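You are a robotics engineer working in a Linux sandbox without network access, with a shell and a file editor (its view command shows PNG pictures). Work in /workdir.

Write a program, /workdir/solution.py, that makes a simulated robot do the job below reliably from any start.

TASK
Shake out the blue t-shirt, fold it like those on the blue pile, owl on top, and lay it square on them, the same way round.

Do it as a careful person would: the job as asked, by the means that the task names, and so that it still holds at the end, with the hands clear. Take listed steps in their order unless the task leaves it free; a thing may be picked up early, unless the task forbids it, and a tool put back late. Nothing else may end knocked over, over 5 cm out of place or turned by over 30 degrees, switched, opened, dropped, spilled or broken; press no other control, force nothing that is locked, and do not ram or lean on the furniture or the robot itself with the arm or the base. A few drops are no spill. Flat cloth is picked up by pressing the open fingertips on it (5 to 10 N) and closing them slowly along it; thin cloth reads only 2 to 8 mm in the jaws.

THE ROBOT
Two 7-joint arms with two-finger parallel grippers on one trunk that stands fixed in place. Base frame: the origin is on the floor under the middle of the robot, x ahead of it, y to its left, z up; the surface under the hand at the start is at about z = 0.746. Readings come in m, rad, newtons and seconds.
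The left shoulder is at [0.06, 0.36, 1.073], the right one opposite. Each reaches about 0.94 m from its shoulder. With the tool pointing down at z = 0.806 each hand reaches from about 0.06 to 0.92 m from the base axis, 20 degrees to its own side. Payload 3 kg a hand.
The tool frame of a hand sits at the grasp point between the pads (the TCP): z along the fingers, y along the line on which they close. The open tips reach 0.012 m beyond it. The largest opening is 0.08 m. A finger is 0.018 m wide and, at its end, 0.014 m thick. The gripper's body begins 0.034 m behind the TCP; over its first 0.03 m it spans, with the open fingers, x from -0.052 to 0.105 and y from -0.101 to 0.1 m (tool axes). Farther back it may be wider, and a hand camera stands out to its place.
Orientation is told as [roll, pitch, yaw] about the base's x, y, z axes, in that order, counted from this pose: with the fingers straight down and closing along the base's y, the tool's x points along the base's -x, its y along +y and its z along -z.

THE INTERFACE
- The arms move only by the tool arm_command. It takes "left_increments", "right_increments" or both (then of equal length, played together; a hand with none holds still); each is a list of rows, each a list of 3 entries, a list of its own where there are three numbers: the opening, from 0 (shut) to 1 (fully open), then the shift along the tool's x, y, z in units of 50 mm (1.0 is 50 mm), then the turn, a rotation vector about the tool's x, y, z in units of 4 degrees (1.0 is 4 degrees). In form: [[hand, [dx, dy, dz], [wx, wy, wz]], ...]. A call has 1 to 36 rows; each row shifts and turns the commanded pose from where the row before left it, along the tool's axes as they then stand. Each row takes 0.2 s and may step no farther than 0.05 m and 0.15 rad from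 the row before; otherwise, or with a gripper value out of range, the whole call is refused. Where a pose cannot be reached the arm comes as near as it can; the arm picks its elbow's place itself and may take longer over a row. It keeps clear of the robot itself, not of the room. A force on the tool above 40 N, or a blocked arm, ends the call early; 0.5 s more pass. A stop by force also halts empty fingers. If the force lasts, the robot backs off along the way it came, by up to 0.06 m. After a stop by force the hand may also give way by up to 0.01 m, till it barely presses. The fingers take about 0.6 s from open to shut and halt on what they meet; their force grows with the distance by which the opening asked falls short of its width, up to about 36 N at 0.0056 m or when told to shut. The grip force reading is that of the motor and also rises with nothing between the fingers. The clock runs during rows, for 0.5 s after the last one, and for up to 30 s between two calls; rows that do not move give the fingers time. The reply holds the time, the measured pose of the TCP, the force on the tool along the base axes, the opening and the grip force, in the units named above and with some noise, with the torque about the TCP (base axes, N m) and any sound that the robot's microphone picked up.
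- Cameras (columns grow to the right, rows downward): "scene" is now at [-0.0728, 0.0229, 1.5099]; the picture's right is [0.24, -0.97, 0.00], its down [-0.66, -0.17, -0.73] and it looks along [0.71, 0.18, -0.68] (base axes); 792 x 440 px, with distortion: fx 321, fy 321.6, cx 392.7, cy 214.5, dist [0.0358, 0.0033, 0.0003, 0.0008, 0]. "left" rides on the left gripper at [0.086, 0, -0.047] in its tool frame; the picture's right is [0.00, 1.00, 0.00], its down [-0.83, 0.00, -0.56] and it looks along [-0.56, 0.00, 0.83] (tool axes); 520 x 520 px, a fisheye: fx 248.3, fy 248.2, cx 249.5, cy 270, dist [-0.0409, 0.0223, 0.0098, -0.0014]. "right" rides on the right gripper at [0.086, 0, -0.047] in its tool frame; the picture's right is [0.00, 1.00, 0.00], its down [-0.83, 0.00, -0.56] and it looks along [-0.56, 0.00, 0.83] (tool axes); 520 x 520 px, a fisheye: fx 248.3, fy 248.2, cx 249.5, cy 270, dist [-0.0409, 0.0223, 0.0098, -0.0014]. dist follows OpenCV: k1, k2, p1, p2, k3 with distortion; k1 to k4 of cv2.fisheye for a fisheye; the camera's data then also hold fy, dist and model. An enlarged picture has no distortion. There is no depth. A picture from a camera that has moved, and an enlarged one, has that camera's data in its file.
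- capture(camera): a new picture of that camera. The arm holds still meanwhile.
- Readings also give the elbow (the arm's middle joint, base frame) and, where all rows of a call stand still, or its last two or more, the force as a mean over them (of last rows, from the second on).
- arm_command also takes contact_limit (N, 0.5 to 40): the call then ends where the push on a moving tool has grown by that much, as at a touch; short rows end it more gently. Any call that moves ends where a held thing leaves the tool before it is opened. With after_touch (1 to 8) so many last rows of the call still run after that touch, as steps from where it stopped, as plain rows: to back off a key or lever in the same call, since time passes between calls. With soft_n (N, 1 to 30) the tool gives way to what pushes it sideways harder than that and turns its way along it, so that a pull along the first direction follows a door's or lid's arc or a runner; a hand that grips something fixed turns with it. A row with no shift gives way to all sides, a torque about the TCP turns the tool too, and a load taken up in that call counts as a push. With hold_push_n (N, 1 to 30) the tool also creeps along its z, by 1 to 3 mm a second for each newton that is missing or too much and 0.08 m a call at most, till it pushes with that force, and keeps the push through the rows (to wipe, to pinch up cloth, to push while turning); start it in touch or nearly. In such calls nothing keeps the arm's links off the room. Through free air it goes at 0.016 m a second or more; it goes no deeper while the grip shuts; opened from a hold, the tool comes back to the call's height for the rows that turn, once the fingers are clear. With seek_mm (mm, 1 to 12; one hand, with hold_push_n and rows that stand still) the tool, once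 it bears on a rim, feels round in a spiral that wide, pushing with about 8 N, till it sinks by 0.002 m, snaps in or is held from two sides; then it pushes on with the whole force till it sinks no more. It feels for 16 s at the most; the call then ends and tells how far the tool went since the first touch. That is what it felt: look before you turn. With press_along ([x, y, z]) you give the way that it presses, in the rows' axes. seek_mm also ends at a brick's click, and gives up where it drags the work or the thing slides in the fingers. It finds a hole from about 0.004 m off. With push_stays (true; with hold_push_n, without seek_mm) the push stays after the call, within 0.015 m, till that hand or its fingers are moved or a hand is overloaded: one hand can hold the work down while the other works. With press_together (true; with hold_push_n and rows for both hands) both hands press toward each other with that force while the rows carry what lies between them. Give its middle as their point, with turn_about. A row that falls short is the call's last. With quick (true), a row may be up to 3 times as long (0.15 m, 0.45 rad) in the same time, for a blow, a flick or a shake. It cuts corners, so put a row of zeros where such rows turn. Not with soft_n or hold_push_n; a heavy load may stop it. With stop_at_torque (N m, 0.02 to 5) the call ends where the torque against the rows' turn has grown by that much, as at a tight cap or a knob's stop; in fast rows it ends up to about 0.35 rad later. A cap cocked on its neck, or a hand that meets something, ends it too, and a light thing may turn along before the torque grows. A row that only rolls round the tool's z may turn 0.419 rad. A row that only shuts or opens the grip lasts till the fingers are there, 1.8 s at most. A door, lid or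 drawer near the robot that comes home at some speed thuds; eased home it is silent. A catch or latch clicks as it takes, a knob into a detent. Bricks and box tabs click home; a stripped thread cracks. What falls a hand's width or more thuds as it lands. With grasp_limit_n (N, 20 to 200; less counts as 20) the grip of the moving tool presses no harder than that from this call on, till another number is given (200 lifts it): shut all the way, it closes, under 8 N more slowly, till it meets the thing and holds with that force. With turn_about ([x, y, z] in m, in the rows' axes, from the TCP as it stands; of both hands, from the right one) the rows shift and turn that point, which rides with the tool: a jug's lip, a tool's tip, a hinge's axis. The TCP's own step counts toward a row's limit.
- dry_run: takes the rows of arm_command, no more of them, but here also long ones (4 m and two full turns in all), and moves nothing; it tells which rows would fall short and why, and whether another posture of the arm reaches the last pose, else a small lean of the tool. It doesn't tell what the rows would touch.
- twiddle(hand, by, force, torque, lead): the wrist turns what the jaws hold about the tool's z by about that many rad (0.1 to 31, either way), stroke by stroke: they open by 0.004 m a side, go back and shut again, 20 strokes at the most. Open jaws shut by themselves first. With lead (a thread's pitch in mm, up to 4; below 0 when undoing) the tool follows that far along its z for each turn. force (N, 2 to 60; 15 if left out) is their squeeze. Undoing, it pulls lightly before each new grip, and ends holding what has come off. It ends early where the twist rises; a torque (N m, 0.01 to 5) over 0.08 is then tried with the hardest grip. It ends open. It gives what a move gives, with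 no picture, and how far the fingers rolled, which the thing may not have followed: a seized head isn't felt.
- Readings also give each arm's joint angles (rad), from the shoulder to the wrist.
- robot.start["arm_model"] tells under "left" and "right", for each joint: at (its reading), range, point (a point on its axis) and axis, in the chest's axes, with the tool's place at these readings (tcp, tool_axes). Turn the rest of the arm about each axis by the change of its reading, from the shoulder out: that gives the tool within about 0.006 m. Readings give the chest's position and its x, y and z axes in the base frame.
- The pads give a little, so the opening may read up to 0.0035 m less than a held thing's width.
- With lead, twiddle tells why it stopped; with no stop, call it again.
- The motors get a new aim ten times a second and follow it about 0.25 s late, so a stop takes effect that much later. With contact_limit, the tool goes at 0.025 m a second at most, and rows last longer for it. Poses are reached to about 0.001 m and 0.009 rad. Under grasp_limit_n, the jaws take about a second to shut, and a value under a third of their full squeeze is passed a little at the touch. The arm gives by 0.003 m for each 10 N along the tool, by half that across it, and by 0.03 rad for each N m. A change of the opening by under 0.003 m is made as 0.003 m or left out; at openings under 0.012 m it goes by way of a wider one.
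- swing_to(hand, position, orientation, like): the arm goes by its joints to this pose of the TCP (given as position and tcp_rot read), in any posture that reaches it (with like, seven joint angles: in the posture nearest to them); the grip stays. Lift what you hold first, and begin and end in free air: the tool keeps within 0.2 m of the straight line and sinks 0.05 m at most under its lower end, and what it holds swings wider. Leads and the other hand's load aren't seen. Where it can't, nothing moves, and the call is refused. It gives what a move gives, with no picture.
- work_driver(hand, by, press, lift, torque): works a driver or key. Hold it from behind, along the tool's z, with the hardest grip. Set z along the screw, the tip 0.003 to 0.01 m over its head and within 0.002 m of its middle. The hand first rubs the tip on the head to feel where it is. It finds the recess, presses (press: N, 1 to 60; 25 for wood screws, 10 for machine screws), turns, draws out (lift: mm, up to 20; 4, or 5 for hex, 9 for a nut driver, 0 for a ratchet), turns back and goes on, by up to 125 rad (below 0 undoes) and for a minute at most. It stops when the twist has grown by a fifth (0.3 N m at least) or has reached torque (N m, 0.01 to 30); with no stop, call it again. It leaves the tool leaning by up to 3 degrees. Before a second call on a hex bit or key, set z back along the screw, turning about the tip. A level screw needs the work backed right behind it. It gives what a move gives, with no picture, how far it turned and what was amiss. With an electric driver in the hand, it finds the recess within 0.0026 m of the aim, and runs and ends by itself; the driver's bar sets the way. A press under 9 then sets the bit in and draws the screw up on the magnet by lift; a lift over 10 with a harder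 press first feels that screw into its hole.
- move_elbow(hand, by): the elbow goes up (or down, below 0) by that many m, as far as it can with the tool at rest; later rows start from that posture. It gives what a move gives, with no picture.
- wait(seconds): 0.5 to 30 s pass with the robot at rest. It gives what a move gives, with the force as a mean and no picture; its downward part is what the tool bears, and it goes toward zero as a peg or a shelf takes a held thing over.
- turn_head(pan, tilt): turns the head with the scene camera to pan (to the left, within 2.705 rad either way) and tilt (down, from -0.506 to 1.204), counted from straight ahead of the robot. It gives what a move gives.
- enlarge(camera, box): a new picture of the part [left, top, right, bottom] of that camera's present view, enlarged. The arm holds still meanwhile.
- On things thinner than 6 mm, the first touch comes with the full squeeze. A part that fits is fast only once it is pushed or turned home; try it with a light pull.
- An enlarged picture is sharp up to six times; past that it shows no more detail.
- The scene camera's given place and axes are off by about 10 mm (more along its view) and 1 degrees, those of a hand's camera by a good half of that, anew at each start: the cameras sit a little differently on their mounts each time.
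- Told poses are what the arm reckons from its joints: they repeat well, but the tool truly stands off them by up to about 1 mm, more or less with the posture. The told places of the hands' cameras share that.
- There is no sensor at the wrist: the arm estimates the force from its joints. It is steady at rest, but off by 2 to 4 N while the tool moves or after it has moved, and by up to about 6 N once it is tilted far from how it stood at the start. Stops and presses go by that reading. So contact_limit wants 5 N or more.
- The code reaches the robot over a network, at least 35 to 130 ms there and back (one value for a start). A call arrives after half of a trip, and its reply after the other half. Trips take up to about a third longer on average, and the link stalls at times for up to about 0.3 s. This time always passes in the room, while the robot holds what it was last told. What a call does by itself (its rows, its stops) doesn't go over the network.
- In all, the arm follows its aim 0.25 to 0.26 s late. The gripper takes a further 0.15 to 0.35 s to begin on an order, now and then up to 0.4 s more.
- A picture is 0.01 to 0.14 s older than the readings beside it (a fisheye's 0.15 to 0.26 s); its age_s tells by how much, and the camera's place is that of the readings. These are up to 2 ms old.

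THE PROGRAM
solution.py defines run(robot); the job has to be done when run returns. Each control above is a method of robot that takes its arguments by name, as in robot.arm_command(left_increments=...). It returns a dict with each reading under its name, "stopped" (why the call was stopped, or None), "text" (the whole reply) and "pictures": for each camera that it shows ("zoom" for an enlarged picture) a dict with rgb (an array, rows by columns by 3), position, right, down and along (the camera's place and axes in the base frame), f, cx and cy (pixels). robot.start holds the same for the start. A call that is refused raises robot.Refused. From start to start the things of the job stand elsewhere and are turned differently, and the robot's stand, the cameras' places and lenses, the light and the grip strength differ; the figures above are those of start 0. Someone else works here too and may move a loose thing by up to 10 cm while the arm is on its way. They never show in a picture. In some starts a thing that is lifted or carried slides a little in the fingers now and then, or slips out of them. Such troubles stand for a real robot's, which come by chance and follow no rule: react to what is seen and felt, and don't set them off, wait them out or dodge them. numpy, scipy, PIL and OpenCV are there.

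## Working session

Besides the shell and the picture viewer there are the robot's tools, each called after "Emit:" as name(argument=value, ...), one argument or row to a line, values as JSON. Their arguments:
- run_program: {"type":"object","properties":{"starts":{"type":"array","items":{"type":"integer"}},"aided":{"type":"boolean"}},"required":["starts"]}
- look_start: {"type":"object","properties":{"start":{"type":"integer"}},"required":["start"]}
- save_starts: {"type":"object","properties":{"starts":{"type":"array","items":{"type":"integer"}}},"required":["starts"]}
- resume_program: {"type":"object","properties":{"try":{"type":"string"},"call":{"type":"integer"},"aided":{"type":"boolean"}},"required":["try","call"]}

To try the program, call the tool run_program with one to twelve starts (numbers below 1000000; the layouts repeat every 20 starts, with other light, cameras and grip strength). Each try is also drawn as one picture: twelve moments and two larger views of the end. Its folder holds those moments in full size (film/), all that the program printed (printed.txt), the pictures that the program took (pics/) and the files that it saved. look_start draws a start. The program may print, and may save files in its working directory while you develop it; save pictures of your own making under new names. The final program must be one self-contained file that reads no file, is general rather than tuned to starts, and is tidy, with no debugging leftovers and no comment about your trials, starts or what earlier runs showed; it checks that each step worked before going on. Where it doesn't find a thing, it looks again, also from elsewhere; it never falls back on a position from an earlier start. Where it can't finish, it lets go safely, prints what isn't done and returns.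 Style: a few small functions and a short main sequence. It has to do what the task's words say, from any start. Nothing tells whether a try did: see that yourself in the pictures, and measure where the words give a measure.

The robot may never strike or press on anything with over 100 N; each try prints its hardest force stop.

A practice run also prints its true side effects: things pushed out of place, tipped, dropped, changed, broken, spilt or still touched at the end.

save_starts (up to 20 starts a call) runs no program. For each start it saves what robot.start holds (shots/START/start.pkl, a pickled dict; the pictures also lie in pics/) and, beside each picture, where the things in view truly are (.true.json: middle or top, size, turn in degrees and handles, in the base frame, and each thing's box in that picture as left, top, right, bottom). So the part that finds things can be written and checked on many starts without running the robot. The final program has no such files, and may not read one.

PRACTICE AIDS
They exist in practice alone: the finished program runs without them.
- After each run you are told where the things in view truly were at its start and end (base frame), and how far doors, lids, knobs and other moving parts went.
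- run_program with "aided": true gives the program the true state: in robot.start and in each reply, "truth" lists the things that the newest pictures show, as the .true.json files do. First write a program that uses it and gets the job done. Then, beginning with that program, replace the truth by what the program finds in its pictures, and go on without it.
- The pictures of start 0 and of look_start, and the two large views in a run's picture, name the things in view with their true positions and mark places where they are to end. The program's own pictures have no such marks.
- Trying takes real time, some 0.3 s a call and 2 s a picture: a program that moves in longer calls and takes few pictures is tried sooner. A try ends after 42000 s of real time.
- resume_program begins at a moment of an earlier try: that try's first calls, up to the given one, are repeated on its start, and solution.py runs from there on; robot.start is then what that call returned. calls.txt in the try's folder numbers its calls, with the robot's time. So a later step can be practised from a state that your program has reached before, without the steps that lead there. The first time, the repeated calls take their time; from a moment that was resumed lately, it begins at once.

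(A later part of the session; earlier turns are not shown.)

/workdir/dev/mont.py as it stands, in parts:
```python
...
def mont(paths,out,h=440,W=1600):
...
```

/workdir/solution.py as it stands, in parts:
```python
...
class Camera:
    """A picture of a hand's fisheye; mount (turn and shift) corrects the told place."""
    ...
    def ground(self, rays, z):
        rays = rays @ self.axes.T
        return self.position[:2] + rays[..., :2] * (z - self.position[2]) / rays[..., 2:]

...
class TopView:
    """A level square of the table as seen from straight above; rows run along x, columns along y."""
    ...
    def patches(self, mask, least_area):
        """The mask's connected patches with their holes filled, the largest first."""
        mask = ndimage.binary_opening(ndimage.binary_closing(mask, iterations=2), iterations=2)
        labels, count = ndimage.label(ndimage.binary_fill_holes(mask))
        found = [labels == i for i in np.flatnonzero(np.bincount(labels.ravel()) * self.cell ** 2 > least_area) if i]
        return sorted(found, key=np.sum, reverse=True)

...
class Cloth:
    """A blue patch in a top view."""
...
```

Emit:
run_program(
  starts=[220,221,223,224,225,226,228,229,232,234,236,238],
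)

```text
start 220: the program ran to its end; ended at 363 s after 157 calls; force stops 0; side effects: none; picture: runs/058_start220/film.png
truly, at the start (base frame, m): blue t-shirt middle [0.692, 0.244, 0.774], its own corners (two of the hem, then the upper outer ends) [[0.616, 0.222, 0.743], [0.684, 0.246, 0.743], [0.762, 0.159, 0.743], [0.621, 0.306, 0.743]], the middle of its top edge [0.779, 0.24, 0.747], 20% lying open; spacer strip middle [0.662, -0.15, 0.755], turned -90.0 degrees; yellow album page middle [0.7, -0.055, 0.756], turned -90.0 degrees; blue album page middle [0.612, -0.055, 0.756], turned -90.0 degrees; spacer strip middle [0.662, -0.2, 0.755], turned -90.0 degrees; spacer strip middle [0.662, -0.25, 0.755], turned -90.0 degrees; purple album page middle [0.524, -0.055, 0.756], turned -90.0 degrees; album leaflet middle [0.913, -0.25, 0.873], turned -90.0 degrees; album back cover middle [0.552, -0.25, 0.767], turned -90.0 degrees
truly, at the end (base frame, m): blue t-shirt middle [0.403, 0.877, 0.795], its own corners (two of the hem, then the upper outer ends) [[0.462, 0.929, 0.797], [0.451, 0.823, 0.793], [0.445, 0.912, 0.798], [0.422, 0.855, 0.803]], the middle of its top edge [0.524, 0.877, 0.787], 29% lying open; album back cover middle [0.552, -0.25, 0.767], turned -90.0 degrees; yellow napkin middle [0.662, 0.833, 0.766], its own corners [[0.688, 0.93, 0.768], [0.655, 0.828, 0.742], [0.716, 0.734, 0.742], [0.728, 0.899, 0.742]], 29% lying open; spacer strip middle [0.662, -0.25, 0.755], turned -90.0 degrees; spacer strip middle [0.662, -0.2, 0.755], turned -90.0 degrees; purple album page middle [0.524, -0.055, 0.756], turned -90.0 degrees; spacer strip middle [0.662, -0.15, 0.755], turned -90.0 degrees
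The shirt lies on the pile, owl on top, at most 6 mm over its edges.

start 221: the program ran to its end; ended at 355 s after 155 calls; force stops 0; side effects: none; picture: runs/058_start221/film.png
truly, at the start (base frame, m): blue t-shirt middle [0.709, 0.25, 0.774], its own corners (two of the hem, then the upper outer ends) [[0.632, 0.228, 0.743], [0.701, 0.252, 0.743], [0.779, 0.164, 0.743], [0.638, 0.313, 0.743]], the middle of its top edge [0.796, 0.246, 0.747], 20% lying open; blue album page middle [0.612, -0.055, 0.756], turned -90.0 degrees; purple album page middle [0.524, -0.055, 0.756], turned -90.0 degrees; yellow album page middle [0.7, -0.055, 0.756], turned -90.0 degrees; spacer strip middle [0.662, -0.15, 0.755], turned -90.0 degrees; spacer strip middle [0.662, -0.2, 0.755], turned -90.0 degrees; spacer strip middle [0.662, -0.25, 0.755], turned -90.0 degrees; album back cover middle [0.552, -0.25, 0.767], turned -90.0 degrees
truly, at the end (base frame, m): blue t-shirt middle [0.408, 0.873, 0.795], its own corners (two of the hem, then the upper outer ends) [[0.477, 0.921, 0.795], [0.415, 0.771, 0.796], [0.469, 0.91, 0.796], [0.424, 0.869, 0.795]], the middle of its top edge [0.528, 0.878, 0.785], 29% lying open; folded blue t-shirt middle [0.418, 0.878, 0.773], turned -90.0 degrees; album back cover middle [0.552, -0.25, 0.767], turned -90.0 degrees; folded blue t-shirt middle [0.428, 0.881, 0.752], turned -92.0 degrees; yellow napkin middle [0.662, 0.834, 0.766], its own corners [[0.687, 0.93, 0.768], [0.654, 0.829, 0.742], [0.716, 0.734, 0.742], [0.728, 0.9, 0.742]], 29% lying open; spacer strip middle [0.662, -0.25, 0.755], turned -90.0 degrees; spacer strip middle [0.662, -0.2, 0.755], turned -90.0 degrees; purple album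 page middle [0.524, -0.055, 0.756], turned -90.0 degrees; spacer strip middle [0.662, -0.15, 0.755], turned -90.0 degrees
The shirt lies on the pile, owl on top, at most 5 mm over its edges.

start 223: the program ran to its end; ended at 357 s after 152 calls; force stops 0; side effects: none; picture: runs/058_start223/film.png
truly, at the start (base frame, m): blue t-shirt middle [0.691, -0.021, 0.774], its own corners (two of the hem, then the upper outer ends) [[0.613, -0.037, 0.743], [0.683, -0.018, 0.743], [0.754, -0.111, 0.743], [0.625, 0.047, 0.743]], the middle of its top edge [0.777, -0.031, 0.747], 20% lying open; purple album page middle [0.574, -0.305, 0.756], turned -90.0 degrees; blue album page middle [0.662, -0.305, 0.756], turned -90.0 degrees; yellow album page middle [0.75, -0.305, 0.756], turned -90.0 degrees; spacer strip middle [0.712, -0.4, 0.755], turned -90.0 degrees; spacer strip middle [0.712, -0.45, 0.755], turned -90.0 degrees; album back cover middle [0.602, -0.5, 0.767], turned -90.0 degrees; spacer strip middle [0.712, -0.5, 0.755], turned -90.0 degrees
truly, at the end (base frame, m): blue t-shirt middle [0.457, 0.624, 0.797], its own corners (two of the hem, then the upper outer ends) [[0.521, 0.692, 0.79], [0.506, 0.606, 0.792], [0.505, 0.589, 0.796], [0.475, 0.601, 0.809]], the middle of its top edge [0.561, 0.631, 0.785], 27% lying open; folded blue t-shirt middle [0.469, 0.621, 0.773], turned -89.0 degrees; purple album page middle [0.574, -0.305, 0.756], turned -90.0 degrees; folded blue t-shirt middle [0.479, 0.625, 0.752], turned -91.0 degrees; album back cover middle [0.602, -0.5, 0.767], turned -90.0 degrees; yellow napkin middle [0.712, 0.584, 0.766], its own corners [[0.737, 0.68, 0.768], [0.704, 0.579, 0.742], [0.766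, 0.484, 0.742], [0.778, 0.65, 0.742]], 29% lying open; blue album page middle [0.662, -0.305, 0.756], turned -90.0 degrees; spacer strip middle [0.712, -0.4, 0.755], turned -90.0 degrees; spacer strip middle [0.712, -0.45, 0.755], turned -90.0 degrees; spacer strip middle [0.712, -0.5, 0.755], turned -90.0 degrees; yellow album page middle [0.75, -0.305, 0.756], turned -90.0 degrees
The shirt lies on the pile, owl on top, at most 10 mm over its edges.

start 224: the program ran to its end; ended at 351 s after 151 calls; force stops 0; side effects: none; picture: runs/058_start224/film.png
truly, at the start (base frame, m): blue t-shirt middle [0.684, 0.168, 0.774], its own corners (two of the hem, then the upper outer ends) [[0.612, 0.134, 0.743], [0.677, 0.169, 0.743], [0.767, 0.095, 0.743], [0.605, 0.219, 0.743]], the middle of its top edge [0.77, 0.178, 0.747], 20% lying open; blue album page middle [0.612, -0.155, 0.756], turned -90.0 degrees; purple album page middle [0.524, -0.155, 0.756], turned -90.0 degrees; yellow album page middle [0.7, -0.155, 0.756], turned -90.0 degrees; spacer strip middle [0.662, -0.25, 0.755], turned -90.0 degrees; spacer strip middle [0.662, -0.3, 0.755], turned -90.0 degrees; spacer strip middle [0.662, -0.35, 0.755], turned -90.0 degrees; album back cover middle [0.552, -0.35, 0.767], turned -90.0 degrees
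truly, at the end (base frame, m): blue t-shirt middle [0.407, 0.776, 0.796], its own corners (two of the hem, then the upper outer ends) [[0.485, 0.844, 0.789], [0.466, 0.769, 0.791], [0.45, 0.789, 0.789], [0.42, 0.78, 0.797]], the middle of its top edge [0.521, 0.774, 0.785], 29% lying open; album back cover middle [0.552, -0.35, 0.767], turned -90.0 degrees; folded blue t-shirt middle [0.419, 0.771, 0.773], turned -89.0 degrees; folded blue t-shirt middle [0.429, 0.775, 0.752], turned -91.0 degrees; purple album page middle [0.524, -0.155, 0.756], turned -90.0 degrees; spacer strip middle [0.662, -0.35, 0.755], turned -90.0 degrees; spacer strip middle [0.662, -0.3, 0.755], turned -90.0 degrees; yellow napkin middle [0.662, 0.734, 0.766], its own corners [[0.687, 0.83, 0.768], [0.654, 0.729, 0.742], [0.716, 0.634, 0.742], [0.728, 0.8, 0.742]], 29% lying open; spacer strip middle [0.662, -0.25, 0.755], turned -90.0 degrees; blue album page middle [0.612, -0.155, 0.756], turned -90.0 degrees; yellow album page middle [0.7, -0.155, 0.756], turned -90.0 degrees
The shirt lies on the pile, owl on top, at most 7 mm over its edges.

start 225: the program ran to its end; ended at 335 s after 153 calls; force stops 0; side effects: none; picture: runs/058_start225/film.png
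truly, at the start (base frame, m): blue t-shirt middle [0.683, 0.06, 0.774], its own corners (two of the hem, then the upper outer ends) [[0.604, 0.054, 0.743], [0.676, 0.064, 0.743], [0.735, -0.037, 0.743], [0.626, 0.136, 0.743]], the middle of its top edge [0.767, 0.04, 0.747], 21% lying open; blue album page middle [0.612, -0.255, 0.756], turned -90.0 degrees; purple album page middle [0.524, -0.255, 0.756], turned -90.0 degrees; yellow album page middle [0.7, -0.255, 0.756], turned -90.0 degrees; spacer strip middle [0.662, -0.35, 0.755], turned -90.0 degrees; spacer strip middle [0.662, -0.4, 0.755], turned -90.0 degrees; spacer strip middle [0.662, -0.45, 0.755], turned -90.0 degrees; album back cover middle [0.552, -0.45, 0.767], turned -90.0 degrees; album leaflet middle [0.913, -0.45, 0.873], turned -90.0 degrees
truly, at the end (base frame, m): blue t-shirt middle [0.408, 0.677, 0.795], its own corners (two of the hem, then the upper outer ends) [[0.481, 0.719, 0.796], [0.467, 0.635, 0.794], [0.44, 0.727, 0.791], [0.434, 0.654, 0.803]], the middle of its top edge [0.526, 0.679, 0.785], 30% lying open; purple album page middle [0.524, -0.255, 0.756], turned -90.0 degrees; folded blue t-shirt middle [0.418, 0.676, 0.773], turned -89.0 degrees; album back cover middle [0.552, -0.45, 0.767], turned -90.0 degrees; folded blue t-shirt middle [0.428, 0.679, 0.752], turned -92.0 degrees; blue album page middle [0.612, -0.255, 0.756], turned -90.0 degrees; spacer strip middle [0.662, -0.35, 0.755], turned -90.0 degrees; spacer strip middle [0.662, -0.4, 0.755], turned -90.0 degrees; yellow napkin middle [0.662, 0.633, 0.766], its own corners [[0.688, 0.73, 0.768], [0.655, 0.628, 0.742], [0.716, 0.534, 0.742], [0.728, 0.699, 0.742]], 29% lying open; spacer strip middle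 [0.662, -0.45, 0.755], turned -90.0 degrees; yellow album page middle [0.7, -0.255, 0.756], turned -90.0 degrees
The shirt lies on the pile, owl on top, at most 6 mm over its edges.

start 226: the program ran to its end; ended at 365 s after 158 calls; force stops 0; side effects: none; picture: runs/058_start226/film.png
truly, at the start (base frame, m): blue t-shirt middle [0.728, 0.149, 0.774], its own corners (two of the hem, then the upper outer ends) [[0.649, 0.153, 0.743], [0.722, 0.154, 0.743], [0.767, 0.046, 0.743], [0.682, 0.232, 0.743]], the middle of its top edge [0.809, 0.118, 0.747], 21% lying open; purple album page middle [0.524, -0.155, 0.756], turned -90.0 degrees; blue album page middle [0.612, -0.155, 0.756], turned -90.0 degrees; yellow album page middle [0.7, -0.155, 0.756], turned -90.0 degrees; spacer strip middle [0.662, -0.25, 0.755], turned -90.0 degrees; spacer strip middle [0.662, -0.3, 0.755], turned -90.0 degrees; album back cover middle [0.552, -0.35, 0.767], turned -90.0 degrees; spacer strip middle [0.662, -0.35, 0.755], turned -90.0 degrees; album leaflet middle [0.913, -0.35, 0.873], turned -90.0 degrees
truly, at the end (base frame, m): blue t-shirt middle [0.409, 0.777, 0.798], its own corners (two of the hem, then the upper outer ends) [[0.477, 0.833, 0.793], [0.437, 0.789, 0.792], [0.442, 0.832, 0.806], [0.452, 0.724, 0.798]], the middle of its top edge [0.517, 0.792, 0.785], 26% lying open; album back cover middle [0.552, -0.35, 0.767], turned -90.0 degrees; folded blue t-shirt middle [0.419, 0.771, 0.773], turned -89.0 degrees; folded blue t-shirt middle [0.429, 0.775, 0.752], turned -91.0 degrees; purple album page middle [0.524, -0.155, 0.756], turned -90.0 degrees; spacer strip middle [0.662, -0.35, 0.755], turned -90.0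 degrees; spacer strip middle [0.662, -0.3, 0.755], turned -90.0 degrees; yellow napkin middle [0.662, 0.734, 0.766], its own corners [[0.687, 0.83, 0.768], [0.654, 0.729, 0.742], [0.716, 0.634, 0.742], [0.728, 0.8, 0.742]], 29% lying open; spacer strip middle [0.662, -0.25, 0.755], turned -90.0 degrees; blue album page middle [0.612, -0.155, 0.756], turned -90.0 degrees; yellow album page middle [0.7, -0.155, 0.756], turned -90.0 degrees
The shirt lies on the pile, owl on top, at most 8 mm over its edges.

start 228: the program ran to its end; ended at 345 s after 157 calls; force stops 0; side effects: none; picture: runs/058_start228/film.png
truly, at the start (base frame, m): blue t-shirt middle [0.668, 0.059, 0.774], its own corners (two of the hem, then the upper outer ends) [[0.589, 0.053, 0.743], [0.661, 0.063, 0.743], [0.719, -0.038, 0.743], [0.611, 0.135, 0.743]], the middle of its top edge [0.752, 0.039, 0.747], 21% lying open; blue album page middle [0.612, -0.255, 0.756], turned -90.0 degrees; yellow album page middle [0.7, -0.255, 0.756], turned -90.0 degrees; spacer strip middle [0.662, -0.35, 0.755], turned -90.0 degrees; purple album page middle [0.524, -0.255, 0.756], turned -90.0 degrees; spacer strip middle [0.662, -0.4, 0.755], turned -90.0 degrees; spacer strip middle [0.662, -0.45, 0.755], turned -90.0 degrees; album back cover middle [0.552, -0.45, 0.767], turned -90.0 degrees; album leaflet middle [0.913, -0.45, 0.873], turned -90.0 degrees
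truly, at the end (base frame, m): blue t-shirt middle [0.412, 0.675, 0.795], its own corners (two of the hem, then the upper outer ends) [[0.475, 0.723, 0.792], [0.453, 0.656, 0.789], [0.464, 0.721, 0.804], [0.442, 0.658, 0.797]], the middle of its top edge [0.524, 0.683, 0.785], 29% lying open; purple album page middle [0.524, -0.255, 0.756], turned -90.0 degrees; folded blue t-shirt middle [0.419, 0.673, 0.773], turned -89.0 degrees; album back cover middle [0.552, -0.45, 0.767], turned -90.0 degrees; folded blue t-shirt middle [0.429, 0.676, 0.752], turned -91.0 degrees; blue album page middle [0.612, -0.255, 0.756], turned -90.0 degrees; spacer strip middle [0.662, -0.35, 0.755], turned -90.0 degrees; spacer strip middle [0.662, -0.4, 0.755], turned -90.0 degrees; yellow napkin middle [0.662, 0.633, 0.766], its own corners [[0.688, 0.73, 0.768], [0.655, 0.628, 0.742], [0.716, 0.534, 0.742], [0.728, 0.699, 0.742]], 29% lying open; spacer strip middle [0.662, -0.45, 0.755], turned -90.0 degrees; yellow album page middle [0.7, -0.255, 0.756], turned -90.0 degrees
The shirt lies on the pile, owl on top, at most 8 mm over its edges.

start 229: the program ran to its end; ended at 325 s after 149 calls; force stops 0; side effects: none; picture: runs/058_start229/film.png
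truly, at the start (base frame, m): blue t-shirt middle [0.676, 0.074, 0.774], its own corners (two of the hem, then the upper outer ends) [[0.597, 0.077, 0.743], [0.67, 0.078, 0.743], [0.715, -0.029, 0.743], [0.629, 0.156, 0.743]], the middle of its top edge [0.757, 0.043, 0.747], 20% lying open; purple album page middle [0.524, -0.255, 0.756], turned -90.0 degrees; blue album page middle [0.612, -0.255, 0.756], turned -90.0 degrees; yellow album page middle [0.7, -0.255, 0.756], turned -90.0 degrees; spacer strip middle [0.662, -0.35, 0.755], turned -90.0 degrees; spacer strip middle [0.662, -0.4, 0.755], turned -90.0 degrees; album back cover middle [0.552, -0.45, 0.767], turned -90.0 degrees; spacer strip middle [0.662, -0.45, 0.755], turned -90.0 degrees
truly, at the end (base frame, m): blue t-shirt middle [0.404, 0.666, 0.795], its own corners (two of the hem, then the upper outer ends) [[0.471, 0.732, 0.79], [0.44, 0.653, 0.795], [0.451, 0.687, 0.793], [0.441, 0.624, 0.8]], the middle of its top edge [0.507, 0.657, 0.788], 29% lying open; purple album page middle [0.524, -0.255, 0.756], turned -90.0 degrees; folded blue t-shirt middle [0.419, 0.675, 0.773], turned -89.0 degrees; album back cover middle [0.552, -0.45, 0.767], turned -90.0 degrees; folded blue t-shirt middle [0.429, 0.678, 0.752], turned -92.0 degrees; blue album page middle [0.612, -0.255, 0.756], turned -90.0 degrees; spacer strip middle [0.662, -0.35, 0.755], turned -90.0 degrees; spacer strip middle [0.662, -0.4, 0.755], turned -90.0 degrees; yellow napkin middle [0.662, 0.633, 0.766], its own corners [[0.688, 0.73, 0.768], [0.655, 0.628, 0.742], [0.716, 0.534, 0.742], [0.728, 0.699, 0.742]], 29% lying open; spacer strip middle [0.662, -0.45, 0.755], turned -90.0 degrees; yellow album page middle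 [0.7, -0.255, 0.756], turned -90.0 degrees
The shirt lies on the pile, owl on top, at most 10 mm over its edges.

start 232: the program ran to its end; ended at 357 s after 159 calls; force stops 0; side effects: none; picture: runs/058_start232/film.png
truly, at the start (base frame, m): blue t-shirt middle [0.713, -0.16, 0.774], its own corners (two of the hem, then the upper outer ends) [[0.643, -0.196, 0.743], [0.705, -0.159, 0.743], [0.798, -0.23, 0.743], [0.632, -0.112, 0.743]], the middle of its top edge [0.799, -0.147, 0.747], 20% lying open; purple album page middle [0.524, -0.455, 0.756], turned -90.0 degrees; blue album page middle [0.612, -0.455, 0.756], turned -90.0 degrees; yellow album page middle [0.7, -0.455, 0.756], turned -90.0 degrees
truly, at the end (base frame, m): blue t-shirt middle [0.41, 0.476, 0.794], its own corners (two of the hem, then the upper outer ends) [[0.482, 0.521, 0.794], [0.464, 0.451, 0.791], [0.437, 0.531, 0.795], [0.465, 0.428, 0.8]], the middle of its top edge [0.525, 0.487, 0.785], 29% lying open; purple album page middle [0.524, -0.455, 0.756], turned -90.0 degrees; folded blue t-shirt middle [0.419, 0.474, 0.773], turned -89.0 degrees; album back cover middle [0.552, -0.65, 0.767], turned -90.0 degrees; folded blue t-shirt middle [0.429, 0.478, 0.752], turned -92.0 degrees; blue album page middle [0.612, -0.455, 0.756], turned -90.0 degrees; spacer strip middle [0.662, -0.55, 0.755], turned -90.0 degrees; spacer strip middle [0.662, -0.6, 0.755], turned -90.0 degrees; yellow napkin middle [0.662, 0.434, 0.766], its own corners [[0.687, 0.53, 0.768], [0.654, 0.429, 0.742], [0.716, 0.334, 0.742], [0.728, 0.5, 0.742]], 29% lying open; spacer strip middle [0.662, -0.65, 0.755], turned -90.0 degrees; yellow album page middle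 [0.7, -0.455, 0.756], turned -90.0 degrees
The shirt lies on the pile, owl on top, at most 11 mm over its edges.

start 234: the program ran to its end; ended at 351 s after 158 calls; force stops 0; side effects: none; picture: runs/058_start234/film.png
truly, at the start (base frame, m): blue t-shirt middle [0.669, 0.001, 0.774], its own corners (two of the hem, then the upper outer ends) [[0.592, 0.022, 0.743], [0.664, 0.006, 0.743], [0.684, -0.108, 0.743], [0.642, 0.091, 0.743]], the middle of its top edge [0.741, -0.048, 0.747], 21% lying open; purple album page middle [0.524, -0.305, 0.756], turned -90.0 degrees; blue album page middle [0.612, -0.305, 0.756], turned -90.0 degrees; spacer strip middle [0.662, -0.4, 0.755], turned -90.0 degrees; yellow album page middle [0.7, -0.305, 0.756], turned -90.0 degrees; spacer strip middle [0.662, -0.45, 0.755], turned -90.0 degrees; album back cover middle [0.552, -0.5, 0.767], turned -90.0 degrees; spacer strip middle [0.662, -0.5, 0.755], turned -90.0 degrees; yellow napkin middle [0.662, 0.583, 0.766], its own corners [[0.688, 0.68, 0.768], [0.655, 0.578, 0.742], [0.716, 0.484, 0.742], [0.728, 0.649, 0.742]], 29% lying open; album leaflet middle [0.913, -0.5, 0.873], turned -90.0 degrees
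truly, at the end (base frame, m): blue t-shirt middle [0.404, 0.613, 0.796], its own corners (two of the hem, then the upper outer ends) [[0.472, 0.648, 0.799], [0.443, 0.605, 0.792], [0.44, 0.585, 0.795], [0.42, 0.629, 0.799]], the middle of its top edge [0.51, 0.623, 0.785], 28% lying open; purple album page middle [0.524, -0.305, 0.756], turned -90.0 degrees; folded blue t-shirt middle [0.418, 0.626, 0.773], turned -90.0 degrees; album back cover middle [0.552, -0.5, 0.767], turned -90.0 degrees; folded blue t-shirt middle [0.428, 0.629, 0.752], turned -92.0 degrees; blue album page middle [0.612, -0.305, 0.756], turned -90.0 degrees; spacer strip middle [0.662, -0.4, 0.755], turned -90.0 degrees; spacer strip middle [0.662, -0.45, 0.755], turned -90.0 degrees; yellow napkin middle [0.662, 0.583, 0.766], its own corners [[0.688, 0.68, 0.768], [0.655, 0.578, 0.742], [0.716, 0.484, 0.742], [0.728, 0.649, 0.742]], 29% lying open; spacer strip middle [0.662, -0.5, 0.755], turned -90.0 degrees; yellow album page middle [0.7, -0.305, 0.756], turned -90.0 degrees
The shirt lies on the pile, owl on top, at most 8 mm over its edges.

start 236: the program ran to its end; ended at 340 s after 149 calls; force stops 0; side effects: none; picture: runs/058_start236/film.png
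truly, at the start (base frame, m): blue t-shirt middle [0.736, 0.172, 0.774], its own corners (two of the hem, then the upper outer ends) [[0.659, 0.193, 0.743], [0.731, 0.178, 0.743], [0.751, 0.063, 0.743], [0.709, 0.263, 0.743]], the middle of its top edge [0.808, 0.124, 0.747], 20% lying open; purple album page middle [0.524, -0.155, 0.756], turned -90.0 degrees; blue album page middle [0.612, -0.155, 0.756], turned -90.0 degrees; yellow album page middle [0.7, -0.155, 0.756], turned -90.0 degrees; spacer strip middle [0.662, -0.25, 0.755], turned -90.0 degrees; spacer strip middle [0.662, -0.3, 0.755], turned -90.0 degrees; album back cover middle [0.552, -0.35, 0.767], turned -90.0 degrees; spacer strip middle [0.662, -0.35, 0.755], turned -90.0 degrees
truly, at the end (base frame, m): blue t-shirt middle [0.408, 0.773, 0.796], its own corners (two of the hem, then the upper outer ends) [[0.479, 0.842, 0.789], [0.454, 0.786, 0.793], [0.449, 0.815, 0.789], [0.417, 0.784, 0.793]], the middle of its top edge [0.528, 0.771, 0.789], 27% lying open; album back cover middle [0.552, -0.35, 0.767], turned -90.0 degrees; folded blue t-shirt middle [0.418, 0.779, 0.773], turned -89.0 degrees; folded blue t-shirt middle [0.428, 0.783, 0.752], turned -92.0 degrees; purple album page middle [0.524, -0.155, 0.756], turned -90.0 degrees; spacer strip middle [0.662, -0.35, 0.755], turned -90.0 degrees; spacer strip middle [0.662, -0.3, 0.755], turned -90.0 degrees; yellow napkin middle [0.662, 0.734, 0.766], its own corners [[0.687, 0.83, 0.768], [0.654, 0.729, 0.742], [0.716, 0.634, 0.742], [0.728, 0.8, 0.742]], 29% lying open; spacer strip middle [0.662, -0.25, 0.755], turned -90.0 degrees; blue album page middle [0.612, -0.155, 0.756], turned -90.0 degrees; yellow album page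 middle [0.7, -0.155, 0.756], turned -90.0 degrees
The shirt lies on the pile, owl on top, at most 4 mm over its edges.

start 238: the program ran to its end; ended at 343 s after 157 calls; force stops 0; side effects: none; picture: runs/058_start238/film.png
truly, at the start (base frame, m): blue t-shirt middle [0.718, 0.1, 0.774], its own corners (two of the hem, then the upper outer ends) [[0.639, 0.103, 0.743], [0.711, 0.104, 0.743], [0.758, -0.003, 0.743], [0.67, 0.182, 0.743]], the middle of its top edge [0.799, 0.07, 0.747], 21% lying open; blue album page middle [0.612, -0.205, 0.756], turned -90.0 degrees; purple album page middle [0.524, -0.205, 0.756], turned -90.0 degrees; yellow album page middle [0.7, -0.205, 0.756], turned -90.0 degrees; spacer strip middle [0.662, -0.3, 0.755], turned -90.0 degrees; spacer strip middle [0.662, -0.35, 0.755], turned -90.0 degrees; spacer strip middle [0.662, -0.4, 0.755], turned -90.0 degrees; album back cover middle [0.552, -0.4, 0.767], turned -90.0 degrees
truly, at the end (base frame, m): blue t-shirt middle [0.407, 0.724, 0.797], its own corners (two of the hem, then the upper outer ends) [[0.465, 0.78, 0.794], [0.439, 0.714, 0.79], [0.428, 0.75, 0.793], [0.43, 0.719, 0.8]], the middle of its top edge [0.526, 0.728, 0.788], 27% lying open; album back cover middle [0.552, -0.4, 0.767], turned -90.0 degrees; folded blue t-shirt middle [0.419, 0.726, 0.773], turned -90.0 degrees; purple album page middle [0.524, -0.205, 0.756], turned -90.0 degrees; folded blue t-shirt middle [0.429, 0.729, 0.752], turned -92.0 degrees; blue album page middle [0.612, -0.205, 0.756], turned -90.0 degrees; spacer strip middle [0.662, -0.35, 0.755], turned -90.0 degrees; spacer strip middle [0.662, -0.4, 0.755], turned -90.0 degrees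; spacer strip middle [0.662, -0.3, 0.755], turned -90.0 degrees; yellow napkin middle [0.662, 0.683, 0.766], its own corners [[0.688, 0.78, 0.768], [0.655, 0.678, 0.742], [0.716, 0.584, 0.742], [0.728, 0.749, 0.742]], 29% lying open; yellow album page middle [0.7, -0.205, 0.756], turned -90.0 degrees
The shirt lies on the pile, owl on top, at most 3 mm over its edges.
```

```bash
cd /workdir; ls runs/058_start220 runs/058_start220/film; ls runs/058_start220/pics | tail -12; cat dev/mont.py; ls dev
```

```text
runs/058_start220:
calls.txt
film
film.png
pics
printed.txt
solution.py

runs/058_start220/film:
00_0s.png
01_22s.png
02_47s.png
03_66s.png
04_87s.png
05_110s.png
06_141s.png
07_171s.png
08_207s.png
09_245s.png
10_310s.png
11_363s.png
165_left.json
165_left.png
167_left.json
167_left.png
169_left.json
169_left.png
184_left.json
184_left.png
190_left.json
190_left.png
192_left.json
192_left.png
import sys,glob,cv2,numpy as np
def mont(paths,out,h=440,W=1600):
    ims=[]
    for p in paths:
        im=cv2.imread(p) if isinstance(p,str) else p
        im=cv2.resize(im,(int(im.shape[1]*h/im.shape[0]),h),interpolation=cv2.INTER_AREA)
        if isinstance(p,str): cv2.putText(im,'/'.join(p.split('/')[-3::2]),(4,14),0,0.45,(0,255,255),1)
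        ims.append(im)
    rows=[];row=[]
    for im in ims:
        if row and sum(i.shape[1] for i in row)+im.shape[1]>W: rows.append(row);row=[]
        row.append(im)
    rows.append(row)
    rows=[np.hstack(r) for r in rows]; w=max(r.shape[1] for r in rows)
    cv2.imwrite(out,np.vstack([np.pad(r,((0,0),(0,w-r.shape[1]),(0,0))) for r in rows]))
if __name__=='__main__':
    mont(sys.argv[2:],'/workdir/v/t.png',int(sys.argv[1]))
base10.py
build.sh
cuff.py
dbg.py
e1.py
e10.py
e2.py
e3.py
e4.py
e5.py
e6.py
e7.py
e8.py
e9.py
ev.py
final.sh
fold.py
fv.py
geo.py
head.py
hm.py
job.py
job_016.py
job_020.py
job_026.py
job_035.py
job_044.py
job_047.py
job_048.py
job_049.py
job_057.py
lib.py
mont.py
mot.py
mot_013.py
old
p1.py
r1.py
res.py
rv.py
see.py
setv.py
sn.py
st_014_start27.pkl
st_014_start30.pkl
state.py
sumlog.sh
t1.py
t2.py
t3.py
t4.py
t5.py
t6.py
t7.py
t8.py
t9.py
t_cal.py
turn.py
tv.py
unf.py
variant.pkl
vis.py
x21.py
x22.py
x27.py
x28.py
x32.py
x34.py
x36.py
x43.py
x45.py
x50.py
x6.py
x_common.py
```

View /workdir/runs/058_start220/film.png

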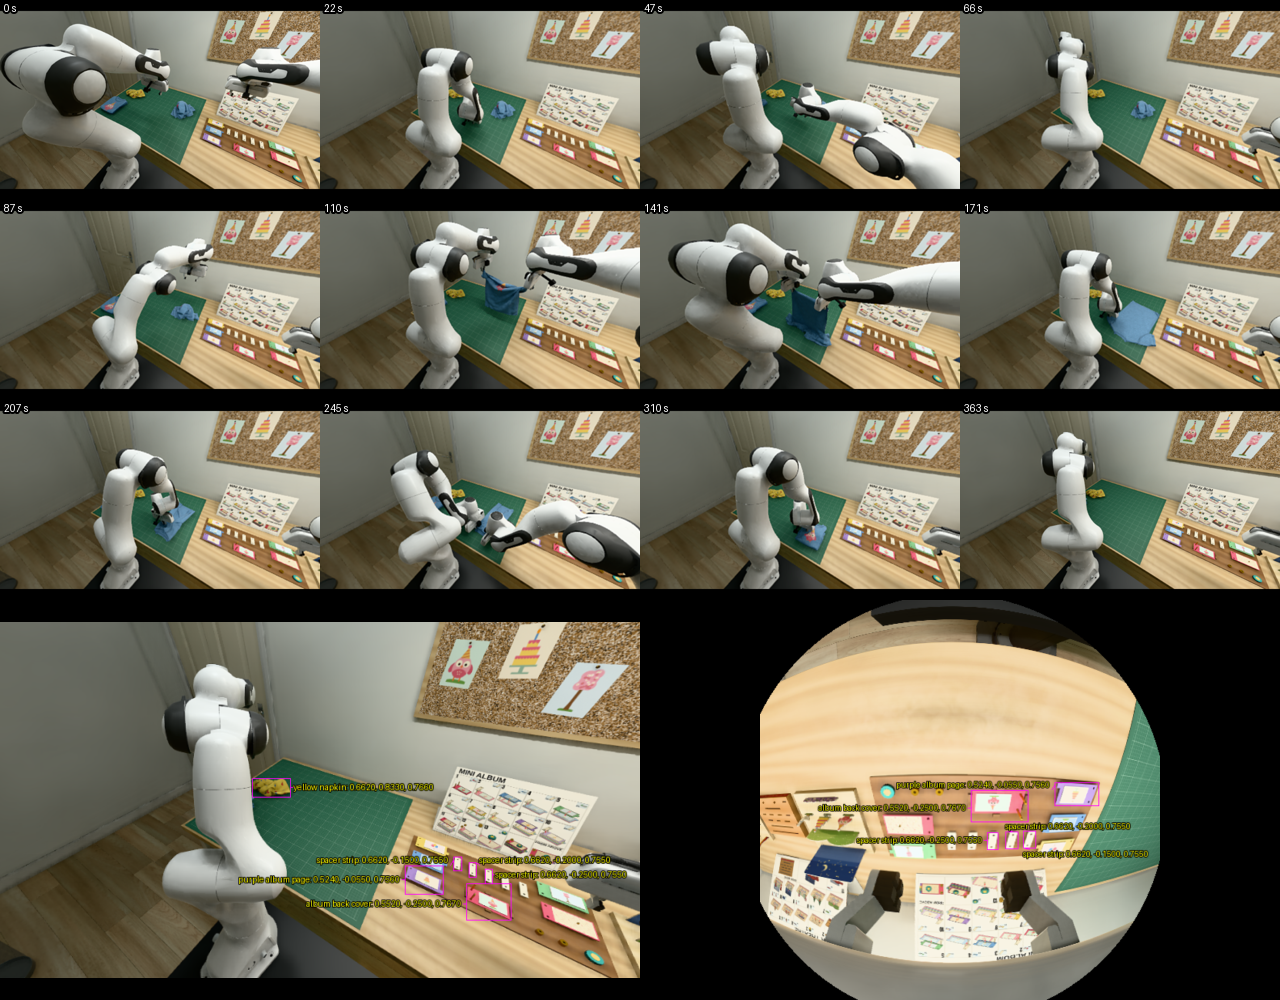

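```bash
cd /workdir/dev; cat > ends.py <<'E'
import sys,glob,json,cv2,numpy as np
sys.path.insert(0,'/workdir')
import solution as S
from mont import mont
def load(p):
    d=json.load(open(p[:-4]+'.json')); d['rgb']=cv2.imread(p)[...,::-1].copy(); return d
ims=[]
for r in sorted(glob.glob(f'/workdir/runs/{sys.argv[1]}_start*')):
    ps=sorted(glob.glob(r+'/pics/*_left.png'))
    im=cv2.imread(ps[-1])
    d=load(ps[-1]); cam=S.Camera(d)
    c=cam.ground(np.array([0,0,1.0]),0.79)
    v=S.TopView(cam,c,0.36,0.79)
    cl=[S.Cloth(v,p) for p in v.patches(v.cloth,0.008)]
    cl=[x for x in cl if x.shows_owl][0]
    v2=S.TopView(cam,cl.middle,0.17,0.79,0.00085)
    im=np.clip(v2.rgb[::-1,::-1,::-1],0,255).astype('u1').copy()
    cv2.putText(im,r.split('_')[-1],(4,16),0,0.55,(0,255,255),1)
    ims.append(im)
mont(ims,'/workdir/v/t.png',400,1620)
E
python ends.py 058
```

```text
(no output)
```

View /workdir/v/t.png

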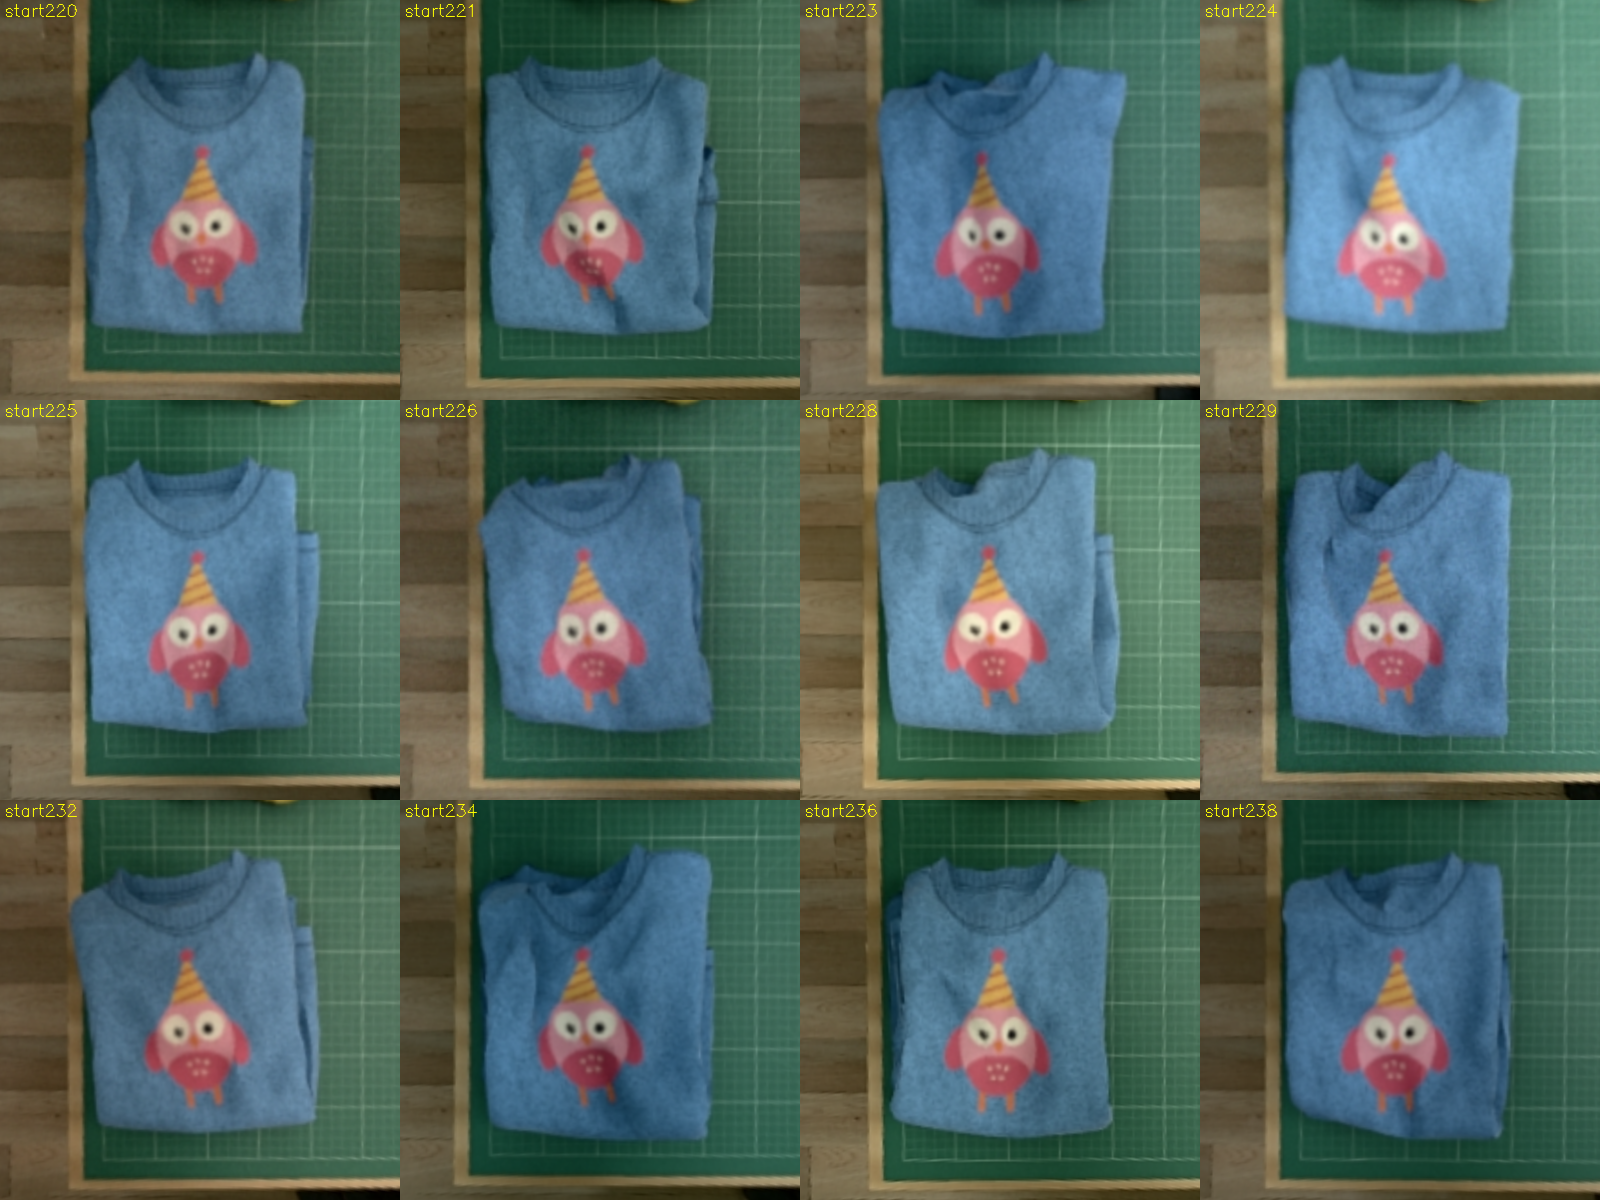

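```bash
cd /workdir; grep -l "folded blue" shots/*/pics/*.true.json | head -3; f=$(grep -l "folded blue" shots/*/pics/*.true.json | head -1); python - "$f" <<'E'
import json,sys
d=json.load(open(sys.argv[1]))
for t in (d if isinstance(d,list) else d.get('things',d)):
    if 'folded' in str(t): print(t)
E
cat dev/turn.py | head -40; cat runs/058_start229/printed.txt; tail -5 runs/058_start229/calls.txt
```

```text
import sys,glob,re,cv2,numpy as np
U={'035':-0.012,'044':-0.012,'047':-0.002,'048':-0.012}
def feats(f):
    im=cv2.imread(f).astype(float); im[:30]=0; im[-30:]=0
    b,g,r=np.moveaxis(np.log(cv2.GaussianBlur(im,(0,0),0.7)+4),-1,0)
    mag=(im[...,0]>250)&(im[...,1]<5)&(im[...,2]>250)
    mag=cv2.dilate(mag.astype('u1'),np.ones((5,5)))>0
    red=(im[...,0]<5)&(im[...,1]<5)&(im[...,2]>250)
    red=cv2.dilate(red.astype('u1'),np.ones((3,3)))>0
    gr=(g-r>0.2)&(g-b>0.05); bl=b-g-np.median((b-g)[gr])
    blue=(bl>0.27)&(b-r>0.15)
    m=cv2.morphologyEx((blue|mag).astype('u1'),cv2.MORPH_CLOSE,np.ones((7,7)))
    cs,_=cv2.findContours(m,cv2.RETR_EXTERNAL,cv2.CHAIN_APPROX_NONE); c=max(cs,key=cv2.contourArea)
    M=np.zeros_like(m); cv2.drawContours(M,[c],-1,1,-1)
    inner=cv2.erode(M,np.ones((13,13)))>0
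    pink=inner&(bl>0.17)&(r-g>0.2)&~mag&~red
    ys,xs=np.nonzero(M); cx=xs.mean()
    cols=np.arange(int(cx-40),int(cx+40)); low=[np.nonzero(M[:,x])[0].max() for x in cols]
    slope=np.degrees(np.arctan(np.polyfit(cols,low,1)[0]))
    py,px=np.nonzero(pink)
    return slope,(np.mean(low)-py.mean())*1.5
rows=[]
for run in sys.argv[1:]:
  for d in sorted(glob.glob(f'../runs/{run}_start*')):
    L=open(d+'/log.txt').read()
    pk=re.findall(r'snap \d+ packet ([\d.]+),([\d.]+)',L)[-1]; laid=re.findall(r'laid (\S+) o(\S+)',L)[0]
    s0,o0=feats(sorted(glob.glob(d+'/snap*packet.png'))[-1]); s1,o1=feats(sorted(glob.glob(d+'/snap*laid.png'))[0])
    u=re.findall(r'GRIP (\S+)',L); u=float(u[-1]) if u else U[run]
    rows.append((float(pk[0])/2+u,run,d.split('start')[1],pk,s1,o0,o1,laid))
for r in sorted(rows): print('%.3f'%r[0],r[1],r[2],*r[3],'foldcw %5.1f'%r[4],'owl-fold %.0f %.0f'%r[5:7],*r[7])
The shirt lies on the pile, owl on top, at most 10 mm over its edges.
145 320.5 s arm_command
146 322.9 s arm_command
147 322.9 s capture
148 324.7 s arm_command
149 324.8 s captureTraceback (most recent call last):
  File "<stdin>", line 2, in <module>
FileNotFoundError: [Errno 2] No such file or directory: ''
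```

```bash
cd /workdir; find . -name "*.true.json" | head -3; grep -rl "folded blue" --include=*.json . | head -5; grep -rh "folded blue" --include=log.txt --include=printed.txt runs | head -3; sed -n 1,60p dev/dbg.py
```

```text
./shots/3/pics/000_scene.true.json
./shots/3/pics/000_right.true.json
./shots/3/pics/000_left.true.json
[{'name': 'blue t-shirt', 'centre': [0.713, -0.16, 0.774], 'corners': [[0.6, -0.155, 0.746], [0.805, -0.248, 0.75], [0.821, -0.16, 0.744], [0.608, -0.098, 0.746]], 'top_z': 0.853, 'own_corners': [[0.643, -0.196, 0.743], [0.705, -0.159, 0.743], [0.798, -0.23, 0.743], [0.632, -0.112, 0.743]], 'lies_open': 0.2, 'neck': [0.799, -0.147, 0.747]}, {'name': 'folded blue t-shirt', 'centre': [0.419, 0.47, 0.773], 'size': [0.189, 0.229, 0.021], 'yaw': -89.0, 'tilt': 0, 'foot_top_z': [0.763, 0.784]}, {'name': 'folded blue t-shirt', 'centre': [0.429, 0.475, 0.752], 'size': [0.189, 0.229, 0.021], 'yaw': -91.0, 'tilt': 0, 'foot_top_z': [0.74, 0.764]}, {'name': 'yellow napkin', 'centre': [0.662, 0.434, 0.766], 'corners': [[0.601, 0.393, 0.757], [0.698, 0.294, 0.753], [0.757, 0.395, 0.781], [0.654, 0.547, 0.742]], 'top_z': 0.818, 'own_corners': [[0.687, 0.53, 0.768], [0.654, 0.429, 0.742], [0.716, 0.334, 0.742], [0.728, 0.5, 0.742]], 'lies_open': 0.29}, {'name': 'yellow album page', 'centre': [0.7, -0.455, 0.756], 'size': [0.126, 0.058, 0.006], 'yaw': -90.0, 'tilt': 0, 'foot_top_z': [0.753, 0.759]}, {'name': 'blue album page', 'centre': [0.612, -0.455, 0.756], 'size': [0.126, 0.058, 0.006], 'yaw': -90.0, 'tilt': 0, 'foot_top_z': [0.753, 0.759]}, {'name': 'purple album page', 'centre': [0.524, -0.455, 0.756], 'size': [0.126, 0.058, 0.006], 'yaw': -90.0, 'tilt': 0, 'foot_top_z': [0.753, 0.759]}]
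    {'name': 'folded blue t-shirt', 'centre': [0.419, 0.47, 0.773], 'size': [0.189, 0.229, 0.021], 'yaw': -89.0, 'tilt': 0, 'foot_top_z': [0.763, 0.784]}
    {'name': 'folded blue t-shirt', 'centre': [0.429, 0.475, 0.752], 'size': [0.189, 0.229, 0.021], 'yaw': -91.0, 'tilt': 0, 'foot_top_z': [0.74, 0.764]}

import time as _time
_LOG = open("log.txt", "w")
def log(*a):
    print(*a, file=_LOG, flush=True)
def _f(v, n=3):
    return ",".join(f"{x:.{n}f}" for x in v)
_A = []
def _call(self, name, **kw):
    t = _time.time()
    reply = getattr(self.robot, name)(**kw)
    self.state.update(reply)
    s = self.state
    _A[:] = [self]
    self.n = getattr(self, "n", 0) + 1
    head = reply["text"].split("time:")[0].strip().replace("\n", " ")
    log(f"[{self.n} {name[:3]} {_time.time()-t:.0f}s t={s['time']:.0f}]", (reply.get("stopped") or head)[:130],
        *[f"{h[0]}:{_f(self.at(h)[:3])} {_f(self.at(h)[3:],2)} F{_f(s[h+'_force'],0)} w{1000*s[h+'_grip_width']:.1f} e{s[h+'_elbow'][2]:.2f} q{_f(s[h+'_joint angles'][:3],1)}" for h in HANDS if h + "_increments" in kw or kw.get("hand") == h])
    if name == "capture":
        shirt(self)
    return reply
Arms.call = _call
def shirt(a, quiet=False):
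    for t in a.state.get('truth', []):
        if t['name'] == 'blue t-shirt':
            if not quiet:
                c = np.array(t['corners'])
                log('    T', 'own', *[_f(k) for k in t['own_corners']], 'mid', _f(c.mean(0)), 'size', _f(np.linalg.norm(np.diff(c[:, :2], axis=0), axis=1)), 'N', _f(t['neck']), 'open', t['lies_open'], 'top', t['top_z'])
            return t
import os as _os, pickle as _pickle
RUN = int(_os.path.basename(_os.getcwd())[:3])
START = int(_os.getcwd().split("start")[-1].split("_")[0])

_n = [0]
def snap(cloth, name="", pts=(), lines=()):
    v = cloth.view
    im = np.ascontiguousarray(np.clip(v.rgb, 0, 255).astype("u1")[::-1, ::-1, ::-1])
    def px(xy):
        c = (np.asarray(xy)[..., :2] - v.corner) / v.cell; n = len(v.rgb) - 1
        return np.round(np.stack([n - c[..., 1], n - c[..., 0]], -1)).astype(int)
    for p in pts:
        cv2.circle(im, px(p), 3, (0, 255, 255))
    for p in (_A and shirt(_A[0], True) or {}).get("own_corners", []):
        cv2.circle(im, px(p), 5, (255, 0, 255), 2)
    for l in lines:
        cv2.polylines(im, [px(np.array(l))], False, (0, 0, 255))
    c = px(cloth.middle); r = int(0.27 / v.cell)
    im = np.pad(im, ((r, r), (r, r), (0, 0)))[c[1]:c[1] + 2 * r, c[0]:c[0] + 2 * r].copy()
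    _n[0] += 1
    cv2.putText(im, f"{START} {name}", (4, 22), 0, 0.7, (255, 255, 255), 2)
    t = _A and shirt(_A[0], True)
    if t:
        cv2.putText(im, f"top {t['top_z']}", (4, 2 * r - 8), 0, 0.7, (255, 255, 255), 2)
    cv2.imwrite(f"snap{_n[0]:02d}_{name.split(' ')[0]}.png", im)
    log("snap", _n[0], name)
V = {}
```

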